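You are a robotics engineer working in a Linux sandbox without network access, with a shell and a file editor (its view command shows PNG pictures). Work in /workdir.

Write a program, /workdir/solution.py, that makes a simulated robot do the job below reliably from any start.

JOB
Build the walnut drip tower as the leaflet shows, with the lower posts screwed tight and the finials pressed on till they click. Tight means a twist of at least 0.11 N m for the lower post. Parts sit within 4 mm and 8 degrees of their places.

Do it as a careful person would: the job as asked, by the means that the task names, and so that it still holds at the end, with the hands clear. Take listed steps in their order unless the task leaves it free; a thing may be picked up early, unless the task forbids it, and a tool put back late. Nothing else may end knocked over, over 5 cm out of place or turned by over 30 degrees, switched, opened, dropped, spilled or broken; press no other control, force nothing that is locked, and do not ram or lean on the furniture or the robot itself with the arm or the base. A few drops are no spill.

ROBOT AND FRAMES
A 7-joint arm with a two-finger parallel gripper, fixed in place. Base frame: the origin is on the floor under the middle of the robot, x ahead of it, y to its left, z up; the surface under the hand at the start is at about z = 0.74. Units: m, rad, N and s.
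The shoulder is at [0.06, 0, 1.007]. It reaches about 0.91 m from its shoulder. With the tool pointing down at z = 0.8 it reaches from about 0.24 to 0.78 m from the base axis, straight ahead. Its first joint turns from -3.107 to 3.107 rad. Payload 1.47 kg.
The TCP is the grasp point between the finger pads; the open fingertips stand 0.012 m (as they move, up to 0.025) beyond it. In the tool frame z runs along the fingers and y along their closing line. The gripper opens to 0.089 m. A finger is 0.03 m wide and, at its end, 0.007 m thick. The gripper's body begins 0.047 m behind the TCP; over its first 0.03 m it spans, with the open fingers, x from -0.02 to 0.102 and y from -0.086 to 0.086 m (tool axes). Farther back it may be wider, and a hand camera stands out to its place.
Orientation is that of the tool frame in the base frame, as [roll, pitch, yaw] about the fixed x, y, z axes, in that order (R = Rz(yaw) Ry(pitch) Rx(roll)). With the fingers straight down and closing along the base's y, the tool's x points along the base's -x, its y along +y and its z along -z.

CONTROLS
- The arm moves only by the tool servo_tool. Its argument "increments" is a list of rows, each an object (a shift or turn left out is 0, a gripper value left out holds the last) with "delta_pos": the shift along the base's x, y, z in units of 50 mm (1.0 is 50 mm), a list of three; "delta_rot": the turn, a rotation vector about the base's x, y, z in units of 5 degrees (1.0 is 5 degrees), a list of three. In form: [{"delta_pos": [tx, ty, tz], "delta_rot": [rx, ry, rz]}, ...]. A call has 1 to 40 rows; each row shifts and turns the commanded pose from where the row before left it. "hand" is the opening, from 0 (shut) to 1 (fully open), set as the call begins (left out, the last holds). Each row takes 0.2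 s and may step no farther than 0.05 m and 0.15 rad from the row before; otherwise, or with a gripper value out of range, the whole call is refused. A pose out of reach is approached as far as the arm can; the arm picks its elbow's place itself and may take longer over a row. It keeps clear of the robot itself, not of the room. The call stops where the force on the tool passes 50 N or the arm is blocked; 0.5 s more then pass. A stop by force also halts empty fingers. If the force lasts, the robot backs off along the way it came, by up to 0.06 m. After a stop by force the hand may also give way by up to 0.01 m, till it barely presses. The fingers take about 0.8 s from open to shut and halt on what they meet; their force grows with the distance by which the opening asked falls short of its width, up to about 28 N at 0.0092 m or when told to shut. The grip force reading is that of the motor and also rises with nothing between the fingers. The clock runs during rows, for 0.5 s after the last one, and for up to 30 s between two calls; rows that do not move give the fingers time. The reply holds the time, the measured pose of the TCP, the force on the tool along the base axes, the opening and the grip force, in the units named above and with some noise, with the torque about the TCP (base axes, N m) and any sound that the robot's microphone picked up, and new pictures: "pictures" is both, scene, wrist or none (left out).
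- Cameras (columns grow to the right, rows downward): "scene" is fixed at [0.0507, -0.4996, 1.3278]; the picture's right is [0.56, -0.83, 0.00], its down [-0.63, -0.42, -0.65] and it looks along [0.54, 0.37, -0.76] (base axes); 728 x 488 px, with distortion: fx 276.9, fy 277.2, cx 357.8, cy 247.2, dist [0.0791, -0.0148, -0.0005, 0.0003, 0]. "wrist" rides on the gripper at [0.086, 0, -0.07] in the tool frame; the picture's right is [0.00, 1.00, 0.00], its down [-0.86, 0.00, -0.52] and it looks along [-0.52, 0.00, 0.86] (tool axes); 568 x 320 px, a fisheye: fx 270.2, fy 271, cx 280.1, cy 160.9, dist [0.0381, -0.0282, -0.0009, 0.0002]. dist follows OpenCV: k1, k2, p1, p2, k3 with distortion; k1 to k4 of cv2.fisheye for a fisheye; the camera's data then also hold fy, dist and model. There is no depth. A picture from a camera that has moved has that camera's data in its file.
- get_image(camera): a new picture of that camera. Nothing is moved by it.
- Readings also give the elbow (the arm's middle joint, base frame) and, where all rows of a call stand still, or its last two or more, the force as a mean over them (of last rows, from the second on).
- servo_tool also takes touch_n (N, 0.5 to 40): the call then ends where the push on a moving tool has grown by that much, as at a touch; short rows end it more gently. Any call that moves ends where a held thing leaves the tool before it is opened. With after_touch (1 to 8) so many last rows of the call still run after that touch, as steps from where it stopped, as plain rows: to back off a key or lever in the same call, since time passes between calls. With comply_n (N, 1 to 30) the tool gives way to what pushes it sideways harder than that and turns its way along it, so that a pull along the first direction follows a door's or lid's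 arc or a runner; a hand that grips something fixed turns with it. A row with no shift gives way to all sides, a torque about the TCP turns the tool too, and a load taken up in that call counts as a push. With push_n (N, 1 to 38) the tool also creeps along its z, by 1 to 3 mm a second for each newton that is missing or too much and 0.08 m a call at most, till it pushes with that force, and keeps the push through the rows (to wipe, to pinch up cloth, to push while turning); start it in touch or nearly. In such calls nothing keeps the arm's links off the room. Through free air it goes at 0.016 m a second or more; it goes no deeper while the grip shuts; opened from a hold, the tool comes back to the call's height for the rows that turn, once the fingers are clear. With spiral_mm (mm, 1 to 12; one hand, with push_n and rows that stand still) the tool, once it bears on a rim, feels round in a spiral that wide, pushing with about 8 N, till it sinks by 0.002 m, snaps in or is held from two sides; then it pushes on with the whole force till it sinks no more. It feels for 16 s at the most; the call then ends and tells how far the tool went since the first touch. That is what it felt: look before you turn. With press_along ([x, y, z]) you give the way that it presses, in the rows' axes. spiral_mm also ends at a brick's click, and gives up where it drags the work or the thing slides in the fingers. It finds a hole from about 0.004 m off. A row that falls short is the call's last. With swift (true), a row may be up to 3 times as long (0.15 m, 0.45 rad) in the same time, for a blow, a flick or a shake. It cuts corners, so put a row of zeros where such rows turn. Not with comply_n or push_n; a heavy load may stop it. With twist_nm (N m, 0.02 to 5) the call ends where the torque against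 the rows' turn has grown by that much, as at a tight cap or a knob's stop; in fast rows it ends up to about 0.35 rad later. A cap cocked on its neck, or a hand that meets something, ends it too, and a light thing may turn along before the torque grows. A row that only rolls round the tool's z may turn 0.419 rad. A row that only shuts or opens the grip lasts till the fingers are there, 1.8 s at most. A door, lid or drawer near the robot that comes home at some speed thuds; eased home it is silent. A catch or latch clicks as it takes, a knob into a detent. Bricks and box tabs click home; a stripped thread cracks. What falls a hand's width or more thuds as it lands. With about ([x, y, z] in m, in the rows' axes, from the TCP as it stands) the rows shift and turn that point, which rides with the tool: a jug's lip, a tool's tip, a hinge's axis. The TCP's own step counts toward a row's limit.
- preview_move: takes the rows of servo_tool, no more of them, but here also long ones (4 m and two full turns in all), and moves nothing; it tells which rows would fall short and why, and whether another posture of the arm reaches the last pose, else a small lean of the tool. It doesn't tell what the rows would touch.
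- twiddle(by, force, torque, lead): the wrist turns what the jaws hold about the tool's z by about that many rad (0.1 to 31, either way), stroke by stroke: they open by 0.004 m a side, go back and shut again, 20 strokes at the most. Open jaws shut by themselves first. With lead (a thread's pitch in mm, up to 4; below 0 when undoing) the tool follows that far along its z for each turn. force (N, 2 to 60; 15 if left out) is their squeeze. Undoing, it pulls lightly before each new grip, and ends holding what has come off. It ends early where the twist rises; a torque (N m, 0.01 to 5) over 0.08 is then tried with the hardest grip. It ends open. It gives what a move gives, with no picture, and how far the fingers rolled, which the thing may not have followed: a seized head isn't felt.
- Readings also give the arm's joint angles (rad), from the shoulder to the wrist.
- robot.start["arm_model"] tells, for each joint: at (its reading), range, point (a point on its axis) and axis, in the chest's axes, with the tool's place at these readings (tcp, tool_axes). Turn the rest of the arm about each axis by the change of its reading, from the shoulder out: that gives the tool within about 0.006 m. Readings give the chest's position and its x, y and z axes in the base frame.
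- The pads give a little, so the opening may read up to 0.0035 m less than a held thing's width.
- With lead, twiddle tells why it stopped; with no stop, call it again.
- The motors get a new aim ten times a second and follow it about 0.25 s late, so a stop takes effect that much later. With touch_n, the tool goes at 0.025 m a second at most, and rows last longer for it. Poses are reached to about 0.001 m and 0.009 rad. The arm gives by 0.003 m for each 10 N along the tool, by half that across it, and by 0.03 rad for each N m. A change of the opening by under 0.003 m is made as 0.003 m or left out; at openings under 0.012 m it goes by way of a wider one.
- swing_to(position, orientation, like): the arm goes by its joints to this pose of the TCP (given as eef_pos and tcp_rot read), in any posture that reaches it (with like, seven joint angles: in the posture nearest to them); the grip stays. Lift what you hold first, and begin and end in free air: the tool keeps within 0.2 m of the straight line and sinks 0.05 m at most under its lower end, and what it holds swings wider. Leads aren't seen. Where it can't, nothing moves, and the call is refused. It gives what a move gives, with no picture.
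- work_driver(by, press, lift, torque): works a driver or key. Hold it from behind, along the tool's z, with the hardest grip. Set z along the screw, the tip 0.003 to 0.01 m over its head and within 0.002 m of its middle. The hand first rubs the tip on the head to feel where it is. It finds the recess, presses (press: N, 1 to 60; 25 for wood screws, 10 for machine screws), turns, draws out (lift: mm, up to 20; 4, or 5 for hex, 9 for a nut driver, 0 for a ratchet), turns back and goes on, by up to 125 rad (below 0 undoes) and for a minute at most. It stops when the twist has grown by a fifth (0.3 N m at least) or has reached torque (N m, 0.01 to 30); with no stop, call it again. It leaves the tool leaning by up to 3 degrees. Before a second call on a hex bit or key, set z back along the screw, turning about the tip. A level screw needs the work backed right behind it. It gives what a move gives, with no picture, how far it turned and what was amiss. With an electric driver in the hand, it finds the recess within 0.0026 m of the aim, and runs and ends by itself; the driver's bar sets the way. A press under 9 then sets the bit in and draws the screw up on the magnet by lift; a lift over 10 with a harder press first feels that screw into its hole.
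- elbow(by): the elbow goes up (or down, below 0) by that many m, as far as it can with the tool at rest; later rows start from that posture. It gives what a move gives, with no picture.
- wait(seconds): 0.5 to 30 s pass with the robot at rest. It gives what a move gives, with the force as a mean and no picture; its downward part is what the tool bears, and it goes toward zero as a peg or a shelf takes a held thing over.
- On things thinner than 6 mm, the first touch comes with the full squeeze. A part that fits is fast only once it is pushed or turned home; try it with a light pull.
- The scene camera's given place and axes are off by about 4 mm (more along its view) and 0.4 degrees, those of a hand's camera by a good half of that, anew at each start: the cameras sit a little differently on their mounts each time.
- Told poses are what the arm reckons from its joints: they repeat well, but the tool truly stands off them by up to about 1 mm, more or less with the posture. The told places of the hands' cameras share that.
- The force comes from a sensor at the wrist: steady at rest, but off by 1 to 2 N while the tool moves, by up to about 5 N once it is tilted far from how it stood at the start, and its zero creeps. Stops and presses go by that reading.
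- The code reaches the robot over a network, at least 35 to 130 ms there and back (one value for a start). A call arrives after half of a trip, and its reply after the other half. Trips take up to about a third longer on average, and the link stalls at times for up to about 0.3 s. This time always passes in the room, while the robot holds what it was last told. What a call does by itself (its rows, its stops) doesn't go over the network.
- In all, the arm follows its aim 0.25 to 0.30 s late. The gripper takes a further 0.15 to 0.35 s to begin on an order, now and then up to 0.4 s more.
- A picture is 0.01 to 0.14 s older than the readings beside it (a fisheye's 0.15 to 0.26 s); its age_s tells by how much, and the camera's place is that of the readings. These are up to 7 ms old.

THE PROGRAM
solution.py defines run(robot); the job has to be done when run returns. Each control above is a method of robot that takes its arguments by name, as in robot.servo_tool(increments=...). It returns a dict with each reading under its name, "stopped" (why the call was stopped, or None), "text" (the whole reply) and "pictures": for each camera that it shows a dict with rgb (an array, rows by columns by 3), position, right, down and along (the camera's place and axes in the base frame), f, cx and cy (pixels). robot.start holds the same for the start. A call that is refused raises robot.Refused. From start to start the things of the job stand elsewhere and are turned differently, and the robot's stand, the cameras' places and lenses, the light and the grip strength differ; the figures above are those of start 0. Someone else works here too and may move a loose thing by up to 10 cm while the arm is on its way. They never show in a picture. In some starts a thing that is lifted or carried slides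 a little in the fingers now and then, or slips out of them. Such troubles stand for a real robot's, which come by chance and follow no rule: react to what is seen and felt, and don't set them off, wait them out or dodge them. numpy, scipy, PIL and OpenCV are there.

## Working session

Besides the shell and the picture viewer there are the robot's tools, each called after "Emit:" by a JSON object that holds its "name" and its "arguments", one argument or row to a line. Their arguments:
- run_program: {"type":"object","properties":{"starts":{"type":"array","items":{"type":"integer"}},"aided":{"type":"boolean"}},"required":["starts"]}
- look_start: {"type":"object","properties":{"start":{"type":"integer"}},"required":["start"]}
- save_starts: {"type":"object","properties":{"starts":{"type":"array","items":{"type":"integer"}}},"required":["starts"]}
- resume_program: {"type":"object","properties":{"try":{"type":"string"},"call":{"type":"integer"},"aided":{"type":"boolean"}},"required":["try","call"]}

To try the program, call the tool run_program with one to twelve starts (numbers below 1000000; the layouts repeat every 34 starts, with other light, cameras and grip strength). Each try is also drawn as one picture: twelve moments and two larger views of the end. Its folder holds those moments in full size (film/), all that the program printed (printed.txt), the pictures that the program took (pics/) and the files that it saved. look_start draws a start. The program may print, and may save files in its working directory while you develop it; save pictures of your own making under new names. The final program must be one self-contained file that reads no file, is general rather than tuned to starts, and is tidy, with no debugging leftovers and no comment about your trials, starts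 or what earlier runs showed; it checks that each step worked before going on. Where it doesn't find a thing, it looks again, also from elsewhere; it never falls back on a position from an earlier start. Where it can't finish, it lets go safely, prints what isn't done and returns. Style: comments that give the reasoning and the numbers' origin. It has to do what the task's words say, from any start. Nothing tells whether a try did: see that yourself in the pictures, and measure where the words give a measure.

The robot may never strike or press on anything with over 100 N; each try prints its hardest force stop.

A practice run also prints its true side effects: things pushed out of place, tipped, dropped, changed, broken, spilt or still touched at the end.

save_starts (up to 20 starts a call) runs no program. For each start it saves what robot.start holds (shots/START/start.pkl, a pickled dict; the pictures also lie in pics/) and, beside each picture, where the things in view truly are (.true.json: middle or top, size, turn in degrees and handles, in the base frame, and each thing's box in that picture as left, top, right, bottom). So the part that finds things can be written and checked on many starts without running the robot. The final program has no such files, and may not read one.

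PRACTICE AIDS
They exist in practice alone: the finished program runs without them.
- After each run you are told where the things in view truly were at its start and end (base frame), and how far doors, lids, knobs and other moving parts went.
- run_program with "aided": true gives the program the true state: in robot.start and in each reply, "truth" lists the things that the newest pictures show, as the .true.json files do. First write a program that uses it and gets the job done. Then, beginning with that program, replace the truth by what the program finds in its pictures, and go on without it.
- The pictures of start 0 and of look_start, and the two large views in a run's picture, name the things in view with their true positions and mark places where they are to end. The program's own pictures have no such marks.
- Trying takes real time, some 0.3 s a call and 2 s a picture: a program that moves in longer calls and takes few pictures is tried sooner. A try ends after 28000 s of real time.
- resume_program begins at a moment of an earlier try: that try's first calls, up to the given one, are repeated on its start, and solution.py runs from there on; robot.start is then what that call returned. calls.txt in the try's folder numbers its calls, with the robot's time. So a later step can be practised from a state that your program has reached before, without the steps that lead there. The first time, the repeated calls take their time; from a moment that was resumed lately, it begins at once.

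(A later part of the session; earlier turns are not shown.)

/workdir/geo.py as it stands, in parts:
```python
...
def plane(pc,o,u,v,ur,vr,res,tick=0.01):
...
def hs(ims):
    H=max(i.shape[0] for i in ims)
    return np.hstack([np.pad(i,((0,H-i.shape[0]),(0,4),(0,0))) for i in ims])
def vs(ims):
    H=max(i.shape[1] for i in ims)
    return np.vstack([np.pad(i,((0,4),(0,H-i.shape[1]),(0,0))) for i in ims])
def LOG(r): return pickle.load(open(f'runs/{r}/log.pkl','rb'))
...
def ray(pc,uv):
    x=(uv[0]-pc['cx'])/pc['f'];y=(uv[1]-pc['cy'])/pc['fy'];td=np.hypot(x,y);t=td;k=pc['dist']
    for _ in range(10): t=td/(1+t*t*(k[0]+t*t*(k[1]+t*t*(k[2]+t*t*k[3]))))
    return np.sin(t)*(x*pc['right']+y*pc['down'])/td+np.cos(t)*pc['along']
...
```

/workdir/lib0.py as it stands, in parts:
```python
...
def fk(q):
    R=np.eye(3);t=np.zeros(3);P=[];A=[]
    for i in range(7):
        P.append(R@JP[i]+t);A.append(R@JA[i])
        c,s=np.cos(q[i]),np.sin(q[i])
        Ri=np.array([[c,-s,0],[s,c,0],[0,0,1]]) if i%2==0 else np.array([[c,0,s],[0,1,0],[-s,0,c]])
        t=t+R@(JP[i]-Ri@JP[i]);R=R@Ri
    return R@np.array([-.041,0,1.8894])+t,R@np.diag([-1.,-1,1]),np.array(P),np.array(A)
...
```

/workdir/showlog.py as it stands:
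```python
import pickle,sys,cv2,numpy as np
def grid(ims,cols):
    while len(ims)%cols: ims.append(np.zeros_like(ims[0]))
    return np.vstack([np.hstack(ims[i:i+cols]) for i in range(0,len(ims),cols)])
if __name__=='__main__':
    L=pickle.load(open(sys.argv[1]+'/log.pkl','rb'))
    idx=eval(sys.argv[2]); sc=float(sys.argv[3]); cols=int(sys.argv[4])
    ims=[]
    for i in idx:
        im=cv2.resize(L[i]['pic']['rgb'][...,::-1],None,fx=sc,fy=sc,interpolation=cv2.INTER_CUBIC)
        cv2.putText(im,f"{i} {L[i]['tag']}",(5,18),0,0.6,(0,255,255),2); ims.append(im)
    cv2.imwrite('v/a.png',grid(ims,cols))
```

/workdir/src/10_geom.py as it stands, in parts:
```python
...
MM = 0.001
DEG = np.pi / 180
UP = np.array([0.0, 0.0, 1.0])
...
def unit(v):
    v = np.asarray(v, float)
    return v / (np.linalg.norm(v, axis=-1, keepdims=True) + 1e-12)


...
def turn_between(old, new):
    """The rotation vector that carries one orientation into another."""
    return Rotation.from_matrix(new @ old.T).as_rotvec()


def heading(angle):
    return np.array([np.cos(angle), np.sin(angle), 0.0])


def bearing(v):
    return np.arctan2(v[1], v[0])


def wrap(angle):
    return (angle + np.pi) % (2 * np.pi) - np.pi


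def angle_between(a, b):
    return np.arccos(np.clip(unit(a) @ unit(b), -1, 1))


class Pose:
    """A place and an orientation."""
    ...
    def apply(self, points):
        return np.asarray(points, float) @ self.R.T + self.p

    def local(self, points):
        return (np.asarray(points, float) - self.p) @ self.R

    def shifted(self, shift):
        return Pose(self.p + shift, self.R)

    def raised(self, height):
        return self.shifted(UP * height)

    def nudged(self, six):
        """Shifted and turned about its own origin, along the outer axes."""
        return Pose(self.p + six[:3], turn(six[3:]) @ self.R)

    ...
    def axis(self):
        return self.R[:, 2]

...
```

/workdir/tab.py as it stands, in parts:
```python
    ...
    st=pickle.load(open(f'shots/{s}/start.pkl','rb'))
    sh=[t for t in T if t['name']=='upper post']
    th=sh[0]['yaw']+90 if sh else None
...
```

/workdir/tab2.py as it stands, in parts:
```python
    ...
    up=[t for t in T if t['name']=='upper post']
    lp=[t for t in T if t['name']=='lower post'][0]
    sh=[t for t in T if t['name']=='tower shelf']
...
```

View /workdir/v/b.png

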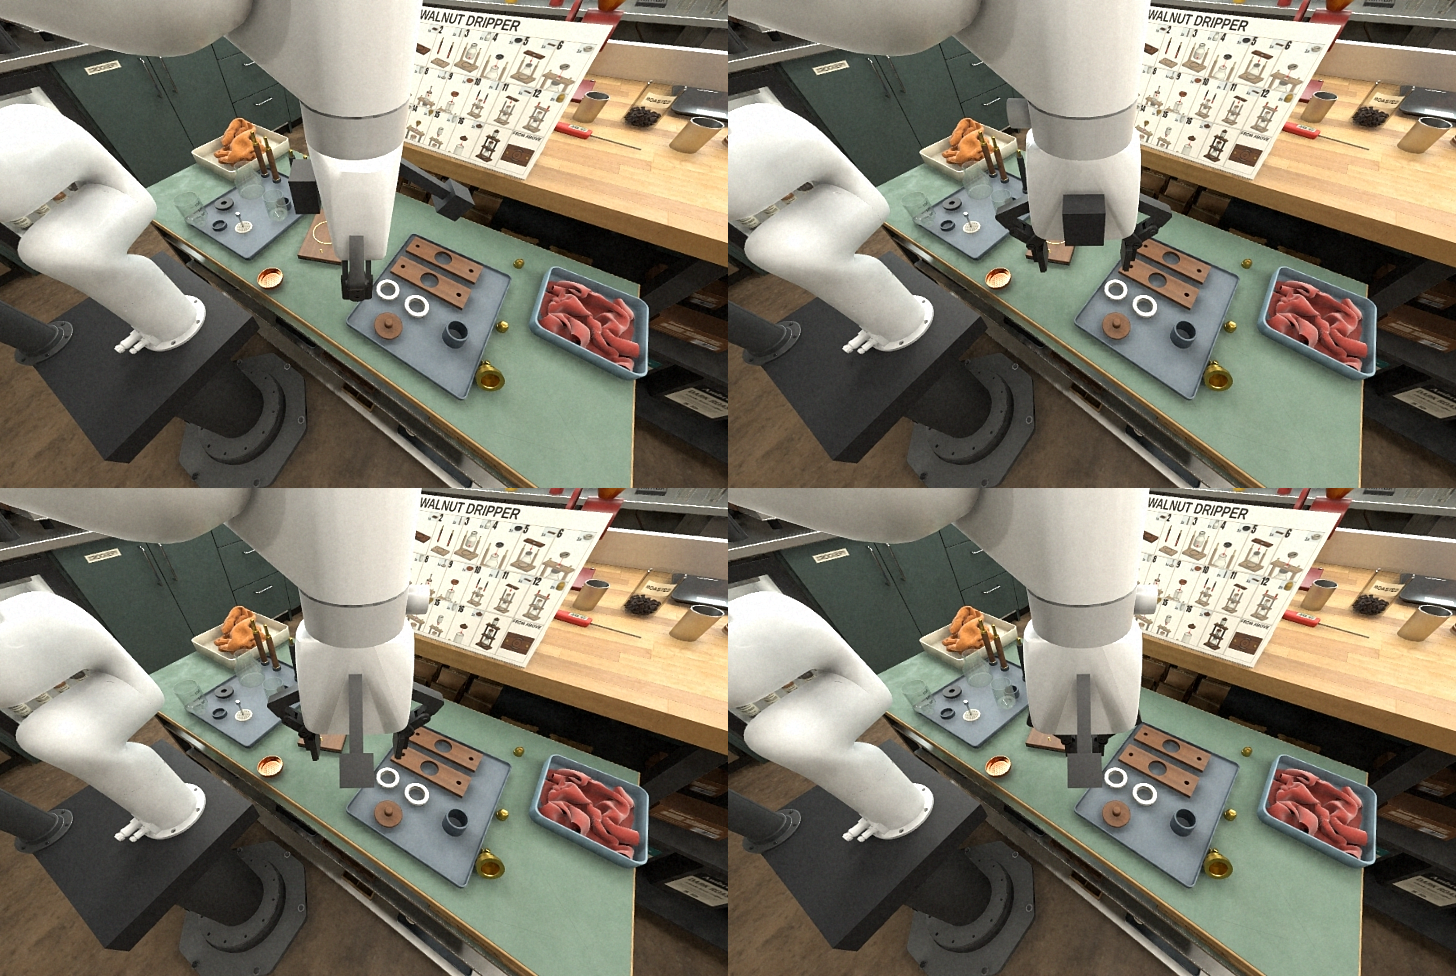

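View /workdir/v/a.png

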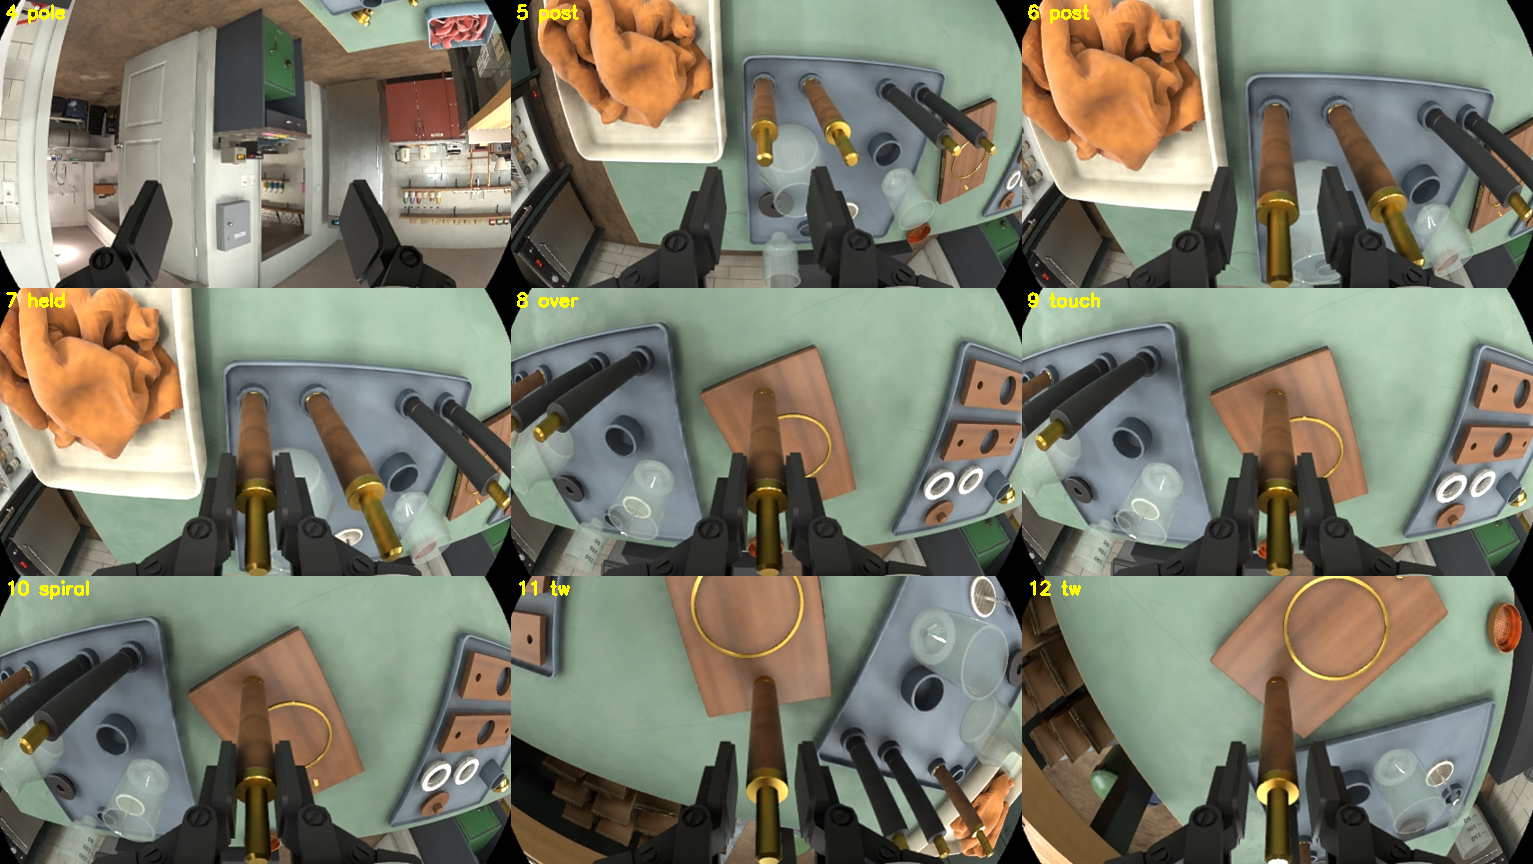

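```bash
cd /workdir; ls -la --time-style=full-iso runs/007_start0 runs/007_start0/pics | head -20; python3 -c "
from geo import *
L=LOG('007_start0')
for i,l in enumerate(L): print(i,l['tag'],l['p'],[(t['centre'],t['yaw'],t['tilt']) for t in l['truth'] if 'base' in t['name'] or 'lower' in t['name']],len(l['truth']))
"; cat runs/007_start0/calls.txt | tr '\n' ';'
```

```text
runs/007_start0:
total 10656
drwxr-xr-x 4 agent agent    4096 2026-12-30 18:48:02.124436572 +0000 .
drwxr-xr-x 7 agent agent    4096 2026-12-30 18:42:31.132424474 +0000 ..
-rw-r--r-- 1 agent agent    1099 1970-01-01 00:00:00.000000000 +0000 calls.txt
drwxr-xr-x 2 agent agent    4096 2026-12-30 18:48:02.108436571 +0000 film
-rw-r--r-- 1 agent agent 1660359 1970-01-01 00:00:00.000000000 +0000 film.png
-rw-r--r-- 1 agent agent 9215619 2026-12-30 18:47:50.392436143 +0000 log.pkl
drwxr-xr-x 2 agent agent    4096 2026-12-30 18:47:50.379559848 +0000 pics
-rw-r--r-- 1 agent agent    3984 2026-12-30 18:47:47.504436038 +0000 printed.txt
-rw-r--r-- 1 agent agent    5561 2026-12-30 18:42:31.137473986 +0000 solution.py

runs/007_start0/pics:
total 5576
drwxr-xr-x 2 agent agent   4096 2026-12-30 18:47:50.379559848 +0000 .
drwxr-xr-x 4 agent agent   4096 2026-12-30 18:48:02.124436572 +0000 ..
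-rw-r--r-- 1 agent agent    277 1970-01-01 00:00:00.000000000 +0000 000_scene.json
-rw-r--r-- 1 agent agent 652825 1970-01-01 00:00:00.000000000 +0000 000_scene.png
-rw-r--r-- 1 agent agent    273 1970-01-01 00:00:00.000000000 +0000 000_wrist.json
-rw-r--r-- 1 agent agent 251813 1970-01-01 00:00:00.000000000 +0000 000_wrist.png
0 grip [ 0.2203 -0.3802  1.0706] [([0.454, -0.121, 0.754], -158.0, 0), ([0.556, 0.24, 0.824], -90.0, 0)] 16
1 grip [ 0.2204 -0.3798  1.0702] [([0.454, -0.121, 0.754], -158.0, 0), ([0.556, 0.24, 0.824], -90.0, 0)] 16
2 grip [ 0.2202 -0.3801  1.0704] [([0.454, -0.121, 0.754], -158.0, 0), ([0.556, 0.24, 0.824], -90.0, 0)] 16
3 grip [ 0.2202 -0.3801  1.0704] [([0.454, -0.121, 0.754], -158.0, 0), ([0.556, 0.24, 0.824], -90.0, 0)] 16
4 pole [ 0.3497 -0.1997  1.0997] [([0.454, -0.121, 0.754], -158.0, 0), ([0.556, 0.24, 0.824], -90.0, 0), ([0.556, 0.185, 0.824], -90.0, 0)] 16
5 post [0.5559 0.2395 0.9503] [([0.454, -0.121, 0.754], -158.0, 0), ([0.556, 0.24, 0.824], -90.0, 0)] 16
6 post [0.5556 0.2403 0.872 ] [([0.454, -0.121, 0.754], -158.0, 0), ([0.556, 0.24, 0.824], -90.0, 0)] 16
7 held [0.5556 0.2403 0.872 ] [([0.454, -0.121, 0.754], -158.0, 0), ([0.556, 0.24, 0.825], -90.0, 0)] 16
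8 over [ 0.5206 -0.0936  0.9   ] [([0.454, -0.121, 0.754], -158.0, 0), ([0.521, -0.093, 0.853], -90.0, 0)] 16
9 touch [ 0.5218 -0.0937  0.8925] [([0.454, -0.121, 0.754], -158.0, 0), ([0.521, -0.094, 0.845], -89.0, 1)] 16
10 spiral [ 0.5247 -0.0844  0.8876] [([0.463, -0.121, 0.754], -150.0, 0), ([0.525, -0.085, 0.841], -91.0, 0)] 16
11 tw [ 0.5262 -0.0846  0.885 ] [([0.464, -0.121, 0.754], -149.0, 0), ([0.526, -0.084, 0.838], -70.0, 0)] 16
12 tw [ 0.5254 -0.0855  0.884 ] [([0.464, -0.121, 0.754], -149.0, 0), ([0.526, -0.084, 0.837], -76.0, 0)] 16
1 3.5 s swing_to;2 6.2 s swing_to;3 7.8 s swing_to;4 8.8 s wait;5 8.9 s get_image;6 12.3 s swing_to;7 13.4 s wait;8 13.5 s get_image;9 17.8 s swing_to;10 18.9 s wait;11 19.0 s get_image;12 21.8 s servo_tool;13 22.9 s wait;14 23.0 s get_image;15 25.6 s servo_tool;16 29.0 s swing_to;17 30.1 s wait;18 30.1 s get_image;19 32.0 s swing_to;20 33.6 s servo_tool;21 34.7 s wait;22 36.4 s servo_tool;23 37.4 s wait;24 38.2 s servo_tool;25 39.3 s wait;26 40.1 s servo_tool;27 41.2 s wait;28 42.0 s servo_tool;29 43.1 s wait;30 43.9 s servo_tool;31 45.0 s wait;32 47.8 s servo_tool;33 48.9 s wait;34 49.0 s get_image;35 50.4 s servo_tool;36 51.5 s wait;37 51.5 s get_image;38 53.8 s servo_tool;39 54.8 s wait;40 54.9 s get_image;41 56.4 s servo_tool;42 57.9 s wait;43 59.3 s servo_tool;44 61.8 s servo_tool;45 63.5 s servo_tool;46 64.3 s servo_tool;47 65.4 s wait;48 65.5 s get_image;49 67.4 s servo_tool;50 68.4 s wait;51 68.5 s get_image;52 85.7 s servo_tool;53 86.8 s wait;54 86.9 s get_image;55 149.1 s twiddle;56 150.1 s wait;57 150.2 s get_image;58 185.1 s twiddle;59 186.2 s wait;60 186.3 s get_image;
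```

```bash
cd /workdir; cat > m1.py <<'E'
from geo import *
L=LOG('007_start0')
r=0.0005
def pl(i,ax):
    l=L[i]; return plane(l['pic'],l['p'],l['R'][:,ax],-l['R'][:,2],(-.12,.13),(-.04,.3),r,tick=.02)
cv2.imwrite('v/b.png',vs([hs([pl(0,0),pl(1,1),pl(3,1)]),hs([cv2.resize(L[i]['pic']['rgb'][170:,140:420,::-1],None,fx=2.7,fy=2.7,interpolation=cv2.INTER_CUBIC) for i in (4,5)])]))
l=L[4]
for n,u in (('tipL',(168,202)),('tipR',(395,202))):
    pc=l['pic']; d=l['R'].T@ray(pc,u); o=l['R'].T@(pc['position']-l['p']); print(n,o+d*(0.012-o[2])/d[2])
E
python3 m1.py
```

```text
tipL [ 0.0154 -0.047   0.012 ]
tipR [0.0151 0.0489 0.012 ]
```

View /workdir/v/b.png

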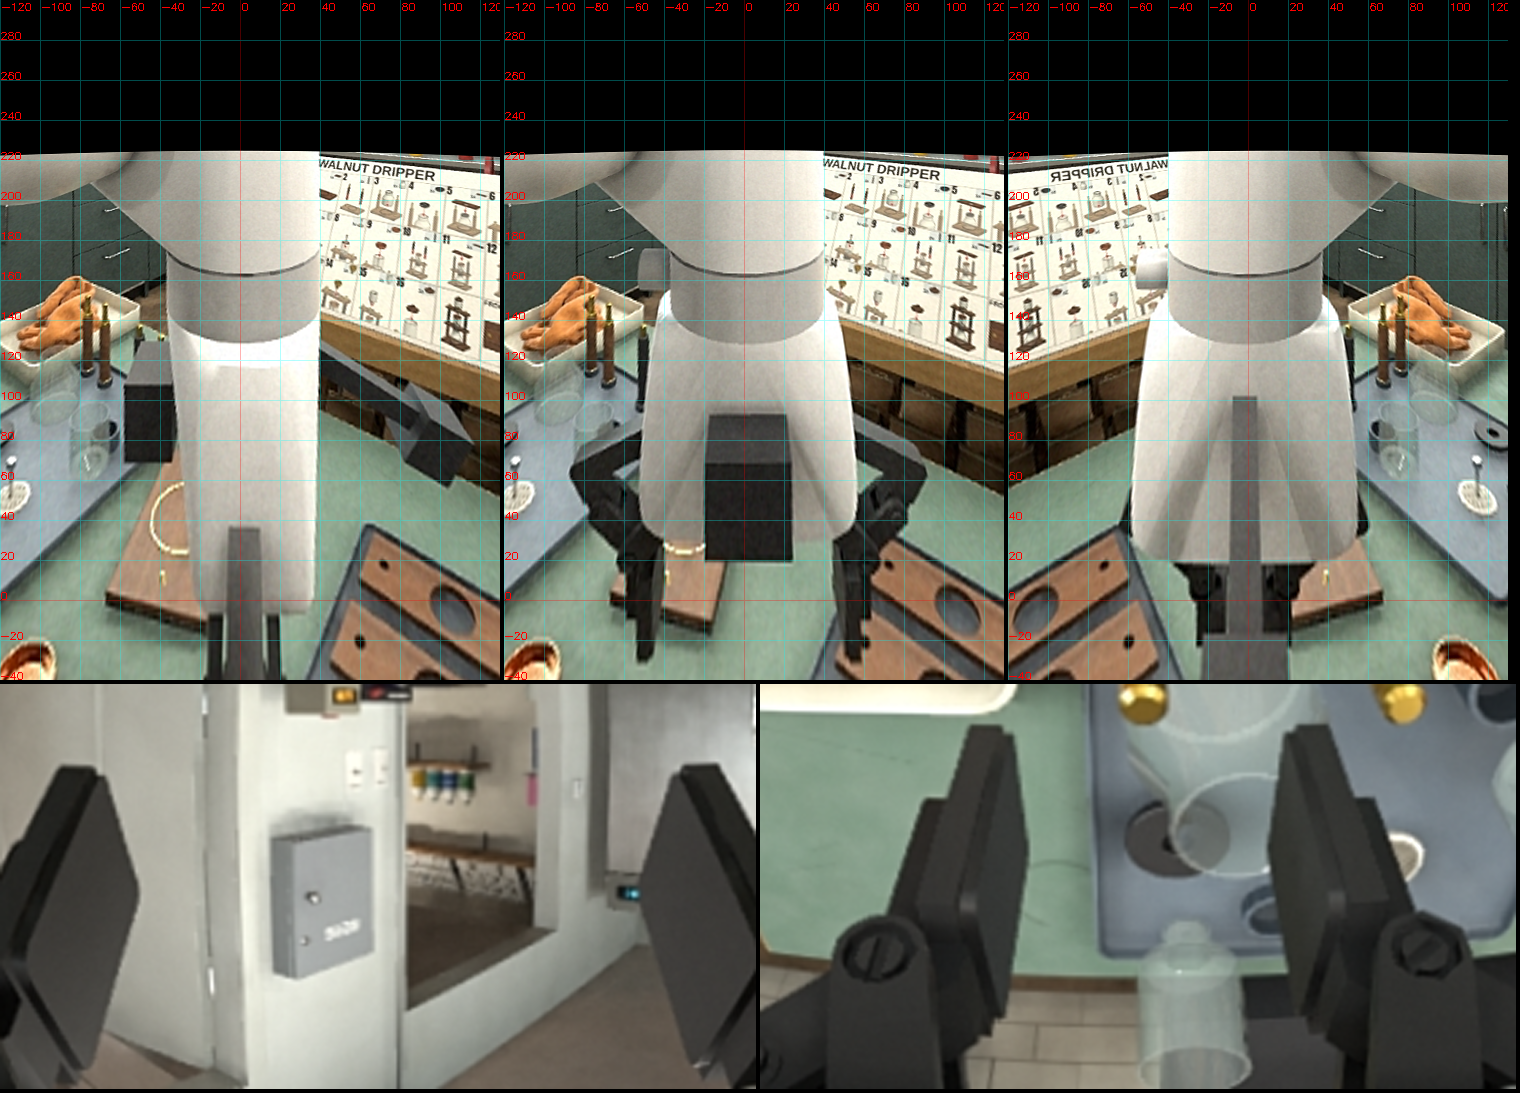

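```bash
cd /workdir; cat > src/20_shapes.py <<'E'


# ------------------------------------------------------------------ shapes
# Sizes are in mm, measured on the parts. A shape's origin is the middle of its
# foot when it stands as in the leaflet.

def circle(radius, height, x=0.0):
    """Points on a level circle, about 4 mm apart, and their tangents."""
    count = int(np.clip(2 * np.pi * radius / (4 * MM), 12, 44))
    a = np.arange(count) * 2 * np.pi / count
    c, s = np.cos(a), np.sin(a)
    return np.c_[x + radius * c, radius * s, 0 * a + height], np.c_[-s, c, 0 * a]


def segment(start, end):
    """Points on a straight edge, about 4 mm apart, and their tangents."""
    start, end = np.array(start, float), np.array(end, float)
    count = int(np.clip(np.linalg.norm(end - start) / (4 * MM), 2, 30))
    share = (np.arange(count)[:, None] + 0.5) / count
    return start + share * (end - start), np.tile(unit(end - start), (count, 1))


def joined(edges):
    return tuple(np.vstack(column) for column in zip(*edges))


class Turned:
    """A part with an axis of revolution.

    outside and bore run upward as (radius, height); rims are the circles that
    show as edges in a picture.
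    """
    round = True
    CELL = 0.5 * MM
    PAD = 20 * MM

    def __init__(self, name, outside, bore, rims, colour):
        self.name, self.colour = name, colour
        self.outside = np.array(outside) * MM
        self.rims = np.array(rims) * MM
        self.radius, self.height = self.outside.max(0)
        self.middle = UP * self.height / 2
        self.bound = np.hypot(self.radius, self.height / 2)
        self.edges = joined([circle(*rim) for rim in self.rims])
        r = np.arange(0, self.radius + self.PAD, self.CELL)[:, None]
        z = np.arange(-self.PAD, self.height + self.PAD, self.CELL) + self.CELL / 2
        solid = r < np.interp(z, *self.outside.T[::-1], left=0, right=0)
        if bore:
            solid &= r >= np.interp(z, *np.array(bore).T[::-1] * MM, left=0, right=0)
        edt = ndimage.distance_transform_edt
        self.field = np.where(solid, 0.5 - edt(solid), edt(~solid) - 0.5) * self.CELL
        heights = np.union1d(self.outside[:, 1], np.arange(0, self.height, 12 * MM))
        rings = [(np.interp(h, *self.outside.T[::-1]), h) for h in heights]
        self.skin = joined([circle(*ring) for ring in rings + list(self.outside)])[0][::2]

    def distance(self, points):
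        """Signed distance of points (own frame) from the material."""
        r, z = np.hypot(points[..., 0], points[..., 1]), points[..., 2] + self.PAD
        i = np.minimum(r / self.CELL + 0.5, self.field.shape[0] - 1).astype(int)
        j = np.clip(z / self.CELL, 0, self.field.shape[1] - 1).astype(int)
        beyond = np.hypot(np.maximum(r - self.radius, 0),
                          np.maximum(abs(points[..., 2] - self.height / 2) - self.height / 2, 0))
        return np.where(beyond > self.PAD, beyond, self.field[i, j])

    def contour(self, eye):
        """The rims, and the lines where the flanks turn away from the eye."""
        edges = [self.edges]
        for (r0, z0), (r1, z1) in zip(self.outside, self.outside[1:]):
            if z1 - z0 < 4 * MM:
                continue
            cosine = (r0 + (r1 - r0) / (z1 - z0) * (eye[2] - z0)) / (np.hypot(*eye[:2]) + 1e-9)
            if abs(cosine) < 0.95:
                for side in (-1, 1):
                    out = heading(bearing(eye) + side * np.arccos(cosine))
                    edges.append(segment(out * r0 + UP * z0, out * r1 + UP * z1))
        return joined(edges)

    def depth_below(self, axis):
        """How far the part reaches below its origin when its axis points this way."""
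        return max(self.outside @ [np.hypot(*axis[:2]), -axis[2]])


class Board:
    """A flat, oblong part; rims are circles on it as (radius, height, x)."""
    round = False

    def __init__(self, name, size, rims, colour, hole=0.0, inset=0.0):
        self.name, self.colour, self.hole = name, colour, hole * MM
        self.half = np.array(size) * MM / 2
        self.height = size[2] * MM
        self.radius = np.hypot(*self.half[:2])
        self.middle = UP * self.height / 2
        self.bound = np.linalg.norm(self.half)
        self.rims = np.array(rims).reshape(-1, 3) * MM
        x, y, z = *(self.half[:2] - inset * MM), self.height - inset * MM
        corners = np.array([(x, y, z), (-x, y, z), (-x, -y, z), (x, -y, z)])
        sides = [segment(a, b) for a, b in zip(corners, np.roll(corners, 1, 0))]
        self.edges = joined(sides + [circle(*rim) for rim in self.rims])
        top = joined(sides)[0][::2]
        self.skin = np.vstack([top, top * [1, 1, 0]])

    def distance(self, points):
        q = abs(points - self.middle) - self.half
        box = np.linalg.norm(np.maximum(q, 0), axis=-1) + np.minimum(q.max(-1), 0)
        return np.maximum(box, self.hole - np.hypot(points[..., 0], points[..., 1]))

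    def contour(self, eye):
        return self.edges

    def depth_below(self, axis):
        return 0.0


class Tray(Board):
    """A shallow tray: a floor with a low rim, whose crest is the edge to find."""
    FLOOR = 6 * MM
    RIM = 7 * MM

    def distance(self, points):
        inside = (self.half[:2] - self.RIM - abs(points[..., :2])).min(-1)
        return np.maximum(super().distance(points), np.minimum(inside, points[..., 2] - self.FLOOR))


POST_X = 72 * MM        # studs and shelf holes lie this far from the middle

BASE = Board("base", (190, 120, 18), [(44.7, 20.5, 0), (42.1, 20.5, 0)], "wood", inset=0.4)
SHELF = Board("shelf", (184, 58, 10), [(22, 10, 0), (5.5, 10, 72), (5.5, 10, -72)], "wood", hole=22)
LOWER_POST = Turned("lower post", [(10, 0), (10, 122), (4.8, 122), (4.8, 157)], [],
                    [(10, 122), (4.4, 156.5)], "wood")
UPPER_POST = Turned("upper post", [(10, 0), (10, 128), (4.8, 128), (4.8, 148)], [],
                    [(10, 128), (4.4, 147.5)], "dark")
CARAFE = Turned("carafe", [(40.5, 0), (40.5, 50), (24, 78), (24, 100)],
                [(38.5, 4), (38.5, 50), (22, 78), (22, 100)], [(40, 1), (24, 100), (22, 100)], "glass")
COVER = Turned("carafe cover", [(20, 0), (20, 8), (27, 8), (27, 15)], [(7, 0), (7, 15)],
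               [(27, 8), (27, 15), (7, 15)], "dark")
RING = Turned("seat ring", [(21.5, 0), (21.5, 9), (27, 9), (27, 16)], [(18, 0), (18, 16)],
              [(27, 9), (27, 16), (18, 16), (18, 0)], "white")
BREW_GLASS = Turned("brew glass", [(3, 0), (3, 8), (17, 10), (17, 19), (28, 26), (28, 94)],
                    [(15, 22), (26, 28), (26, 94)], [(28, 26), (28, 94), (26, 94)], "glass")
FILTER = Turned("stone filter", [(24, 0), (24, 4), (2.5, 4), (2.5, 45), (6, 45), (6, 58)], [],
                [(24, 4), (20, 4), (6, 57)], "white")
DISH = Turned("shower dish", [(24.5, 0), (24.5, 5), (29.5, 5), (29.5, 16)],
              [(23, 2), (23, 7), (28, 8), (28, 16)], [(29.5, 5), (29.5, 16)], "copper")
FINIAL = Turned("finial", [(10.5, 0), (10.5, 11), (9.5, 17), (6.5, 22)], [],
                [(10.5, 0), (10.5, 11)], "brass")
VALVE = Turned("drip valve", [(2.7, 0), (2.7, 8), (5, 8), (5, 26), (17.5, 26), (17.5, 40), (24, 40), (24, 48)],
               [(15, 30), (15, 48)], [(17.5, 26), (24, 40), (24, 48), (15, 48)], "brass")
WATER_GLASS = Turned("water glass", [(13.5, 0), (13.5, 14), (30, 24), (30, 96)],
                     [(12, 16), (28, 26), (28, 96)], [(30, 24), (30, 96), (28, 96)], "glass")
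LID = Turned("lid", [(27, 0), (27, 6), (30.5, 6), (30.5, 10), (9, 13), (9, 28)], [],
             [(30.5, 6), (30.5, 10), (8, 28)], "wood")


class Thing:
    """A shape at a place in the room."""

    def __init__(self, shape, pose):
        self.shape, self.pose = shape, pose

    @property
    def middle(self):
        return self.pose.apply(self.shape.middle)

    def distance(self, points):
        return self.shape.distance(self.pose.local(points))
E
cat > src/30_arm.py <<'E'


# ----------------------------------------------------------- hand and arm

TABLE = 0.74
SHOULDER = np.array([0.06, 0.0, 1.007])
FULL_OPENING = 0.089
FLIP = np.diag([1.0, -1.0, -1.0])
# The hand camera in the tool frame; its columns are right, down and along.
LENS = Pose([0.086, 0, -0.07], [[0, -0.8556, -0.5176], [1, 0, 0], [0, -0.5176, 0.8556]])
LENS_TILT = 31.2 * DEG


def hand_pose(p, yaw, lean=0.0, roll=0.0):
    """The hand pointing down, its camera on the side yaw; a lean lifts the camera."""
    return Pose(p, Rotation.from_euler("ZYX", [yaw, -lean, roll]).as_matrix() @ FLIP)


def hand_angles(pose):
    yaw, pitch, roll = Rotation.from_matrix(pose.R @ FLIP).as_euler("ZYX")
    return yaw, -pitch, roll


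def outward(p):
    return bearing(p - SHOULDER)


def tip_depth(width):
    """How far the fingertips stand beyond the TCP: they swing on 55 mm links."""
    return np.sqrt(0.055 ** 2 - (width / 2 - 0.009) ** 2) - 0.030


def hand_balls(width):
    """The hand as balls (x, y, z, radius) in the tool frame; the fingertips come first."""
    tip, pad = tip_depth(width), width / 2
    balls = [(x, side * (pad + y), tip - z, 0.0) for side in (-1, 1)
             for x in np.linspace(-0.015, 0.015, 5) for y in (0, 0.007) for z in (0, 0.007, 0.015)]
    for side in (-1, 1):
        for x in (-0.01, 0, 0.01):
            balls += [(x, side * (pad + 0.006), tip - 0.025, 0.006), (x, side * (pad + 0.009), tip - 0.039, 0.009)]
        balls += [(0, side * (pad + 0.016), tip - 0.058, 0.016), (0, side * (pad + 0.028), tip - 0.08, 0.015)]
    balls += [(0, y, -0.07, 0.024) for y in (-0.032, -0.011, 0.011, 0.032)]
    balls += [(0, y, z, 0.036) for y in (-0.02, 0.02) for z in (-0.095, -0.13)]
    balls += [(0, 0, z, 0.044) for z in (-0.17, -0.21, -0.25)]
    balls += [(-0.043, 0, -0.088, 0.024), (-0.043, 0, -0.113, 0.024)]          # sensor box
    balls += [(0.05, 0, -0.115, 0.012), (0.07, 0, -0.10, 0.012), (0.093, 0, -0.081, 0.025)]  # camera
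    return np.array(balls)


def arm_posture(pose):
    """Joint angles with the elbow up, the arm's spare reach, and balls along its links.

    Link lengths are those of robot.start["arm_model"]. The wrist lies 0.247 m
    behind the TCP and 0.076 m to the side, in the plane of forearm and tool.
    """
    upper, fore = np.hypot(0.0525, 0.293), np.hypot(0.0775, 0.3425)
    z = pose.axis
    forearm = heading(outward(pose.p))
    for _ in range(8):
        side = unit(forearm - (forearm @ z) * z)
        wrist = pose.p - 0.247 * z - 0.076 * side
        v = wrist - SHOULDER
        out, span = heading(bearing(v)), np.linalg.norm(v)
        d = np.clip(span, 0.06, upper + fore)
        slope = np.arctan2(np.hypot(*v[:2]), v[2])
        first = slope - np.arccos(min(1, (upper ** 2 + d * d - fore ** 2) / (2 * upper * d)))
        second = slope + np.arccos(min(1, (fore ** 2 + d * d - upper ** 2) / (2 * fore * d))) + 0.2225
        before, forearm = forearm, out * np.sin(second) + UP * np.cos(second)
    normal, hinge = np.cross(UP, out), np.cross(side, z)
    q = np.array([bearing(v), first - 0.1773, 0, second - first + 0.1773,
                  np.arctan2(np.cross(normal, hinge) @ forearm, normal @ hinge), angle_between(forearm, z),
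                  np.arctan2(np.cross(side, pose.R[:, 0]) @ z, side @ pose.R[:, 0])])
    # Keep off the joints' limits and the straight wrist, where the arm has to whirl.
    usable = (q[3] < 3.08 and abs(q[4]) < 1.9 and 0.3 < q[5] < 2.9 and abs(q[6]) < 2.9
              and angle_between(before, forearm) < 0.05)
    elbow = SHOULDER + upper * (out * np.sin(first) + UP * np.cos(first))
    links = np.vstack([np.linspace(SHOULDER, elbow, 5), np.linspace(elbow, wrist, 7)])
    return q, (upper + fore - span if usable else -1.0), np.c_[links, np.full(12, 0.07)]


def in_reach(pose, spare=0.006):
    return arm_posture(pose)[1] >= spare


def to_polar(pose):
    """Bearing, distance and height from the shoulder's axis, and the hand's angles to that bearing."""
    yaw, lean, roll = hand_angles(pose)
    v = pose.p - SHOULDER
    return np.array([bearing(v), np.hypot(*v[:2]), pose.p[2], wrap(yaw - bearing(v)), lean, roll])


def from_polar(c):
    p = SHOULDER * [1, 1, 0] + heading(c[0]) * c[1] + UP * c[2]
    return hand_pose(p, c[0] + c[3], c[4], c[5])


def arc(start, end, step):
    """Poses from start to end that go round the shoulder and never wind the wrist past its stop."""
    a, b = to_polar(start), to_polar(end)
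    d = b - a
    length = np.linalg.norm([d[0] * max(a[1], b[1]), d[1], d[2]])
    swing = np.linalg.norm([d[0] + d[3], d[4], d[5]]) + abs(d[5]) / 2
    count = int(np.ceil(max(length / step, swing / 0.14, 1e-6)))
    return [from_polar(a + d * k / count) for k in range(1, count + 1)]


def line(start, end, step):
    shift, swing = end.p - start.p, turn_between(start.R, end.R)
    count = int(np.ceil(max(np.linalg.norm(shift) / step, np.linalg.norm(swing) / 0.14, 1e-6)))
    return [start.nudged(np.r_[shift, swing] * k / count) for k in range(1, count + 1)]


class Trouble(Exception):
    """A step did not go as it should."""


class Room:
    """What the arm has to keep clear of."""

    def __init__(self):
        self.things = []

    def gap(self, balls, ignore=()):
        """The least distance of these balls (x, y, z, radius) from anything, up to 5 cm."""
        balls = balls.reshape(-1, 4)
        least = min(0.05, (balls[:, 2] - balls[:, 3]).min() - TABLE)
        for thing in self.things:
            if thing not in ignore:
                near = np.linalg.norm(balls[:, :3] - thing.middle, axis=1) - balls[:, 3] < thing.shape.bound + least
                if near.any():
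                    least = min(least, (thing.distance(balls[near, :3]) - balls[near, 3]).min())
        return least

    def gap_along(self, poses, balls, ignore=()):
        """The least gap of the hand's balls and of the arm over some poses; -1 if one is out of reach."""
        placed = []
        for pose in poses:
            _, spare, links = arm_posture(pose)
            if spare < 0.001:
                return -1.0
            placed += [np.c_[pose.apply(balls[:, :3]), balls[:, 3]], links]
        return self.gap(np.vstack(placed), ignore)

    def route(self, start, goal, balls, ignore=()):
        """Poses of a free way: straight on if possible, else over the top, drawn in as far as reach asks."""
        ends = min(self.gap_along([pose], balls, ignore) for pose in (start, goal))
        low = max(start.p[2], goal.p[2])
        plans = [[]] + [[(z, pull)] for z in np.arange(low, 1.36, 0.04) for pull in (1.0, 0.45, 0.32)]
        best, best_gap = None, -1.0
        for plan in plans:
            stops = [start]
            for z, pull in plan:
                for end in (start, goal):
                    c = to_polar(end)
                    c[2] = z
                    lifted = from_polar(c)
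                    c[1] = min(c[1], pull)
                    while c[1] > 0.3 and not in_reach(from_polar(c)):
                        c[1] -= 0.02
                    via = [from_polar(c)]
                    if pull < 1 and in_reach(lifted):
                        via.insert(0 if end is start else 1, lifted)
                    stops += via
            stops.append(goal)
            legs = [(a, b) for a, b in zip(stops, stops[1:]) if abs(to_polar(a) - to_polar(b)).max() > 1e-4]
            fine = [pose for leg in legs for pose in arc(*leg, 0.012)] or [goal]
            # Near its ends a way may be as tight as the ends are; elsewhere it keeps 3 cm.
            away = [pose for pose in fine if min(np.linalg.norm(pose.p - end.p) for end in (start, goal)) > 0.045]
            gap = self.gap_along(fine, balls, ignore)
            if gap < min(0.8 * ends, ends - 0.001, 0.02) and ends > -1:
                continue
            if gap > -1 and away:
                gap = self.gap_along(away, balls, ignore)
            elif gap > -1:
                gap = 0.05
            if gap > best_gap:
                best, best_gap = legs, gap
            if gap >= 0.03:
                break
        if best_gap < 0.008:
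            raise Trouble("no free way for the arm")
        return best


class Arm:
    """The robot's controls, in terms of poses."""

    def __init__(self, robot):
        self.robot = robot
        self.read(robot.start)

    def read(self, reply):
        self.reply = reply
        self.pose = Pose(reply["eef_pos"], Rotation.from_euler("xyz", reply["tcp_rot"]).as_matrix())
        self.width = reply["gripper_width"]
        self.force = np.array(reply.get("mean force", reply["wrist_force"]))
        self.stopped = reply["stopped"]
        return reply

    def follow(self, poses, rest=0, width=None, look=False, **options):
        """Go through poses, one row each, then rest for some rows. True if nothing stopped the arm."""
        rows, last = [], self.pose
        for pose in poses:
            rows.append({"delta_pos": ((pose.p - last.p) / 0.05).tolist(),
                         "delta_rot": (turn_between(last.R, pose.R) / (5 * DEG)).tolist()})
            last = pose
        rows += [{}] * rest
        if width is not None:
            options["hand"] = float(np.clip(width / FULL_OPENING, 0, 1))
        for first in range(0, len(rows), 40):
            if look and first + 40 >= len(rows):
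                options["pictures"] = "wrist"
            self.read(self.robot.servo_tool(increments=rows[first:first + 40], **options))
            if self.stopped:
                return False
        return True

    def straight(self, goal, step=0.02, **options):
        return self.follow(line(self.pose, goal, step), **options)

    def shift(self, by, step=0.02, **options):
        return self.straight(self.pose.shifted(by), step, **options)

    def grip(self, width, **options):
        self.follow([], rest=1, width=width, **options)

    def swing(self, goal):
        """Go to a pose by the joints, ending with the elbow up."""
        self.read(self.robot.swing_to(position=goal.p.tolist(), like=arm_posture(goal)[0].tolist(),
                                      orientation=Rotation.from_matrix(goal.R).as_euler("xyz").tolist()))
E
cat > dev_survey.py <<'E'

def camera_pose(eye, yaw, slant=0.0):
    pose = hand_pose([0, 0, 0], yaw, LENS_TILT - slant)
    return pose.shifted(eye - pose.apply(LENS.p))

def run(robot):
    import pickle,time
    t0=time.time()
    np.set_printoptions(precision=3,suppress=True,linewidth=200)
    arm=Arm(robot); room=Room(); log=[]
    stops=[camera_pose(SHOULDER*[1,1,0]+heading(a)*(0.38,0.56)[k%2]+UP*1.13,a) for k,a in enumerate(np.linspace(-60,80,9)*DEG)]
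    if outward(arm.pose.p)>10*DEG: stops.reverse()
    arm.shift(UP*max(0,1.06-arm.pose.p[2]),.045,width=0.0)
    arm.swing(stops[0].raised(.04))
    def go(s,tag,**k):
        legs=room.route(arm.pose,s,hand_balls(0.02))
        ok=arm.follow([p for leg in legs for p in arc(*leg,.048)],rest=2,look=True,**k)
        log.append(dict(tag=tag,pic=arm.reply['pictures']['wrist'],p=arm.pose.p,R=arm.pose.R,w=arm.width,truth=arm.reply.get('truth')))
    for s in stops: go(s,'survey')
    B=np.array([t['centre'] for t in robot.start['truth'] if 'base' in t['name']][0])
    go(hand_pose([B[0],B[1],1.0],outward(B)-2.2),'cal')
    for a,z in ((-2.0,.90),(0,.87),(2.0,.90)):
        go(hand_pose([B[0],B[1],z],outward(B)+a),'cal')
    print(arm.reply['joint angles'],arm_posture(arm.pose)[0],time.time()-t0)
    pickle.dump(log,open('log.pkl','wb'))
E
cat src/10_geom.py src/20_shapes.py src/30_arm.py dev_survey.py > solution.py; python3 -c "
exec(open('solution.py').read())
import lib0,time
np.set_printoptions(precision=3,suppress=True,linewidth=200)
for k,a in enumerate(np.linspace(-60,80,9)*DEG):
    s=camera_pose(SHOULDER*[1,1,0]+heading(a)*(0.38,0.56)[k%2]+UP*1.13,a); q,sp,_=arm_posture(s); print(s.p,q,sp,lib0.fk(q)[0],abs(lib0.fk(q)[1]-s.R).max())
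s=hand_pose([.5,.2,.8],1.5,.6); t=time.time();q,sp,_=arm_posture(s); print(time.time()-t,q,sp,lib0.fk(q)[0],abs(lib0.fk(q)[1]-s.R).max())
"
```

```text
[ 0.231 -0.297  1.026] [-1.047 -0.915  0.     2.793  0.     0.719 -0.   ] 0.40653519149757456 [ 0.231 -0.297  1.026] 1.9556578578772132e-12
[ 0.445 -0.353  1.026] [-0.742 -0.193  0.     2.296  0.     0.494 -0.   ] 0.2680221784142732 [ 0.445 -0.353  1.026] 3.1790126087116732e-12
[ 0.371 -0.145  1.026] [-0.436 -0.915  0.     2.793  0.     0.719 -0.   ] 0.40653519149757456 [ 0.371 -0.145  1.026] 1.9563239916919883e-12
[ 0.578 -0.068  1.026] [-0.131 -0.193  0.     2.296 -0.     0.494  0.   ] 0.26802217841427317 [ 0.578 -0.068  1.026] 3.1786795418042857e-12
[0.397 0.06  1.026] [ 0.175 -0.915  0.     2.793  0.     0.719 -0.   ] 0.40653519149757456 [0.397 0.06  1.026] 1.9561019470870633e-12
[0.524 0.241 1.026] [ 0.48  -0.193  0.     2.296 -0.     0.494  0.   ] 0.2680221784142731 [0.524 0.241 1.026] 3.1787905641067482e-12
[0.302 0.242 1.026] [ 0.785 -0.915  0.     2.793  0.     0.719 -0.   ] 0.40653519149757456 [0.302 0.242 1.026] 1.956212969389526e-12
[0.301 0.464 1.026] [ 1.091 -0.193  0.     2.296 -0.     0.494  0.   ] 0.2680221784142732 [0.301 0.464 1.026] 3.1789015864092107e-12
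[0.12  0.337 1.026] [ 1.396 -0.915  0.     2.793  0.     0.719 -0.   ] 0.40653519149757444 [0.12  0.337 1.026] 1.9558799024821383e-12
0.000324249267578125 [ 0.263  0.282  0.     2.29   1.074  0.652 -2.145] 0.2662477482521785 [0.5 0.2 0.8] 7.8468020124115e-05
```

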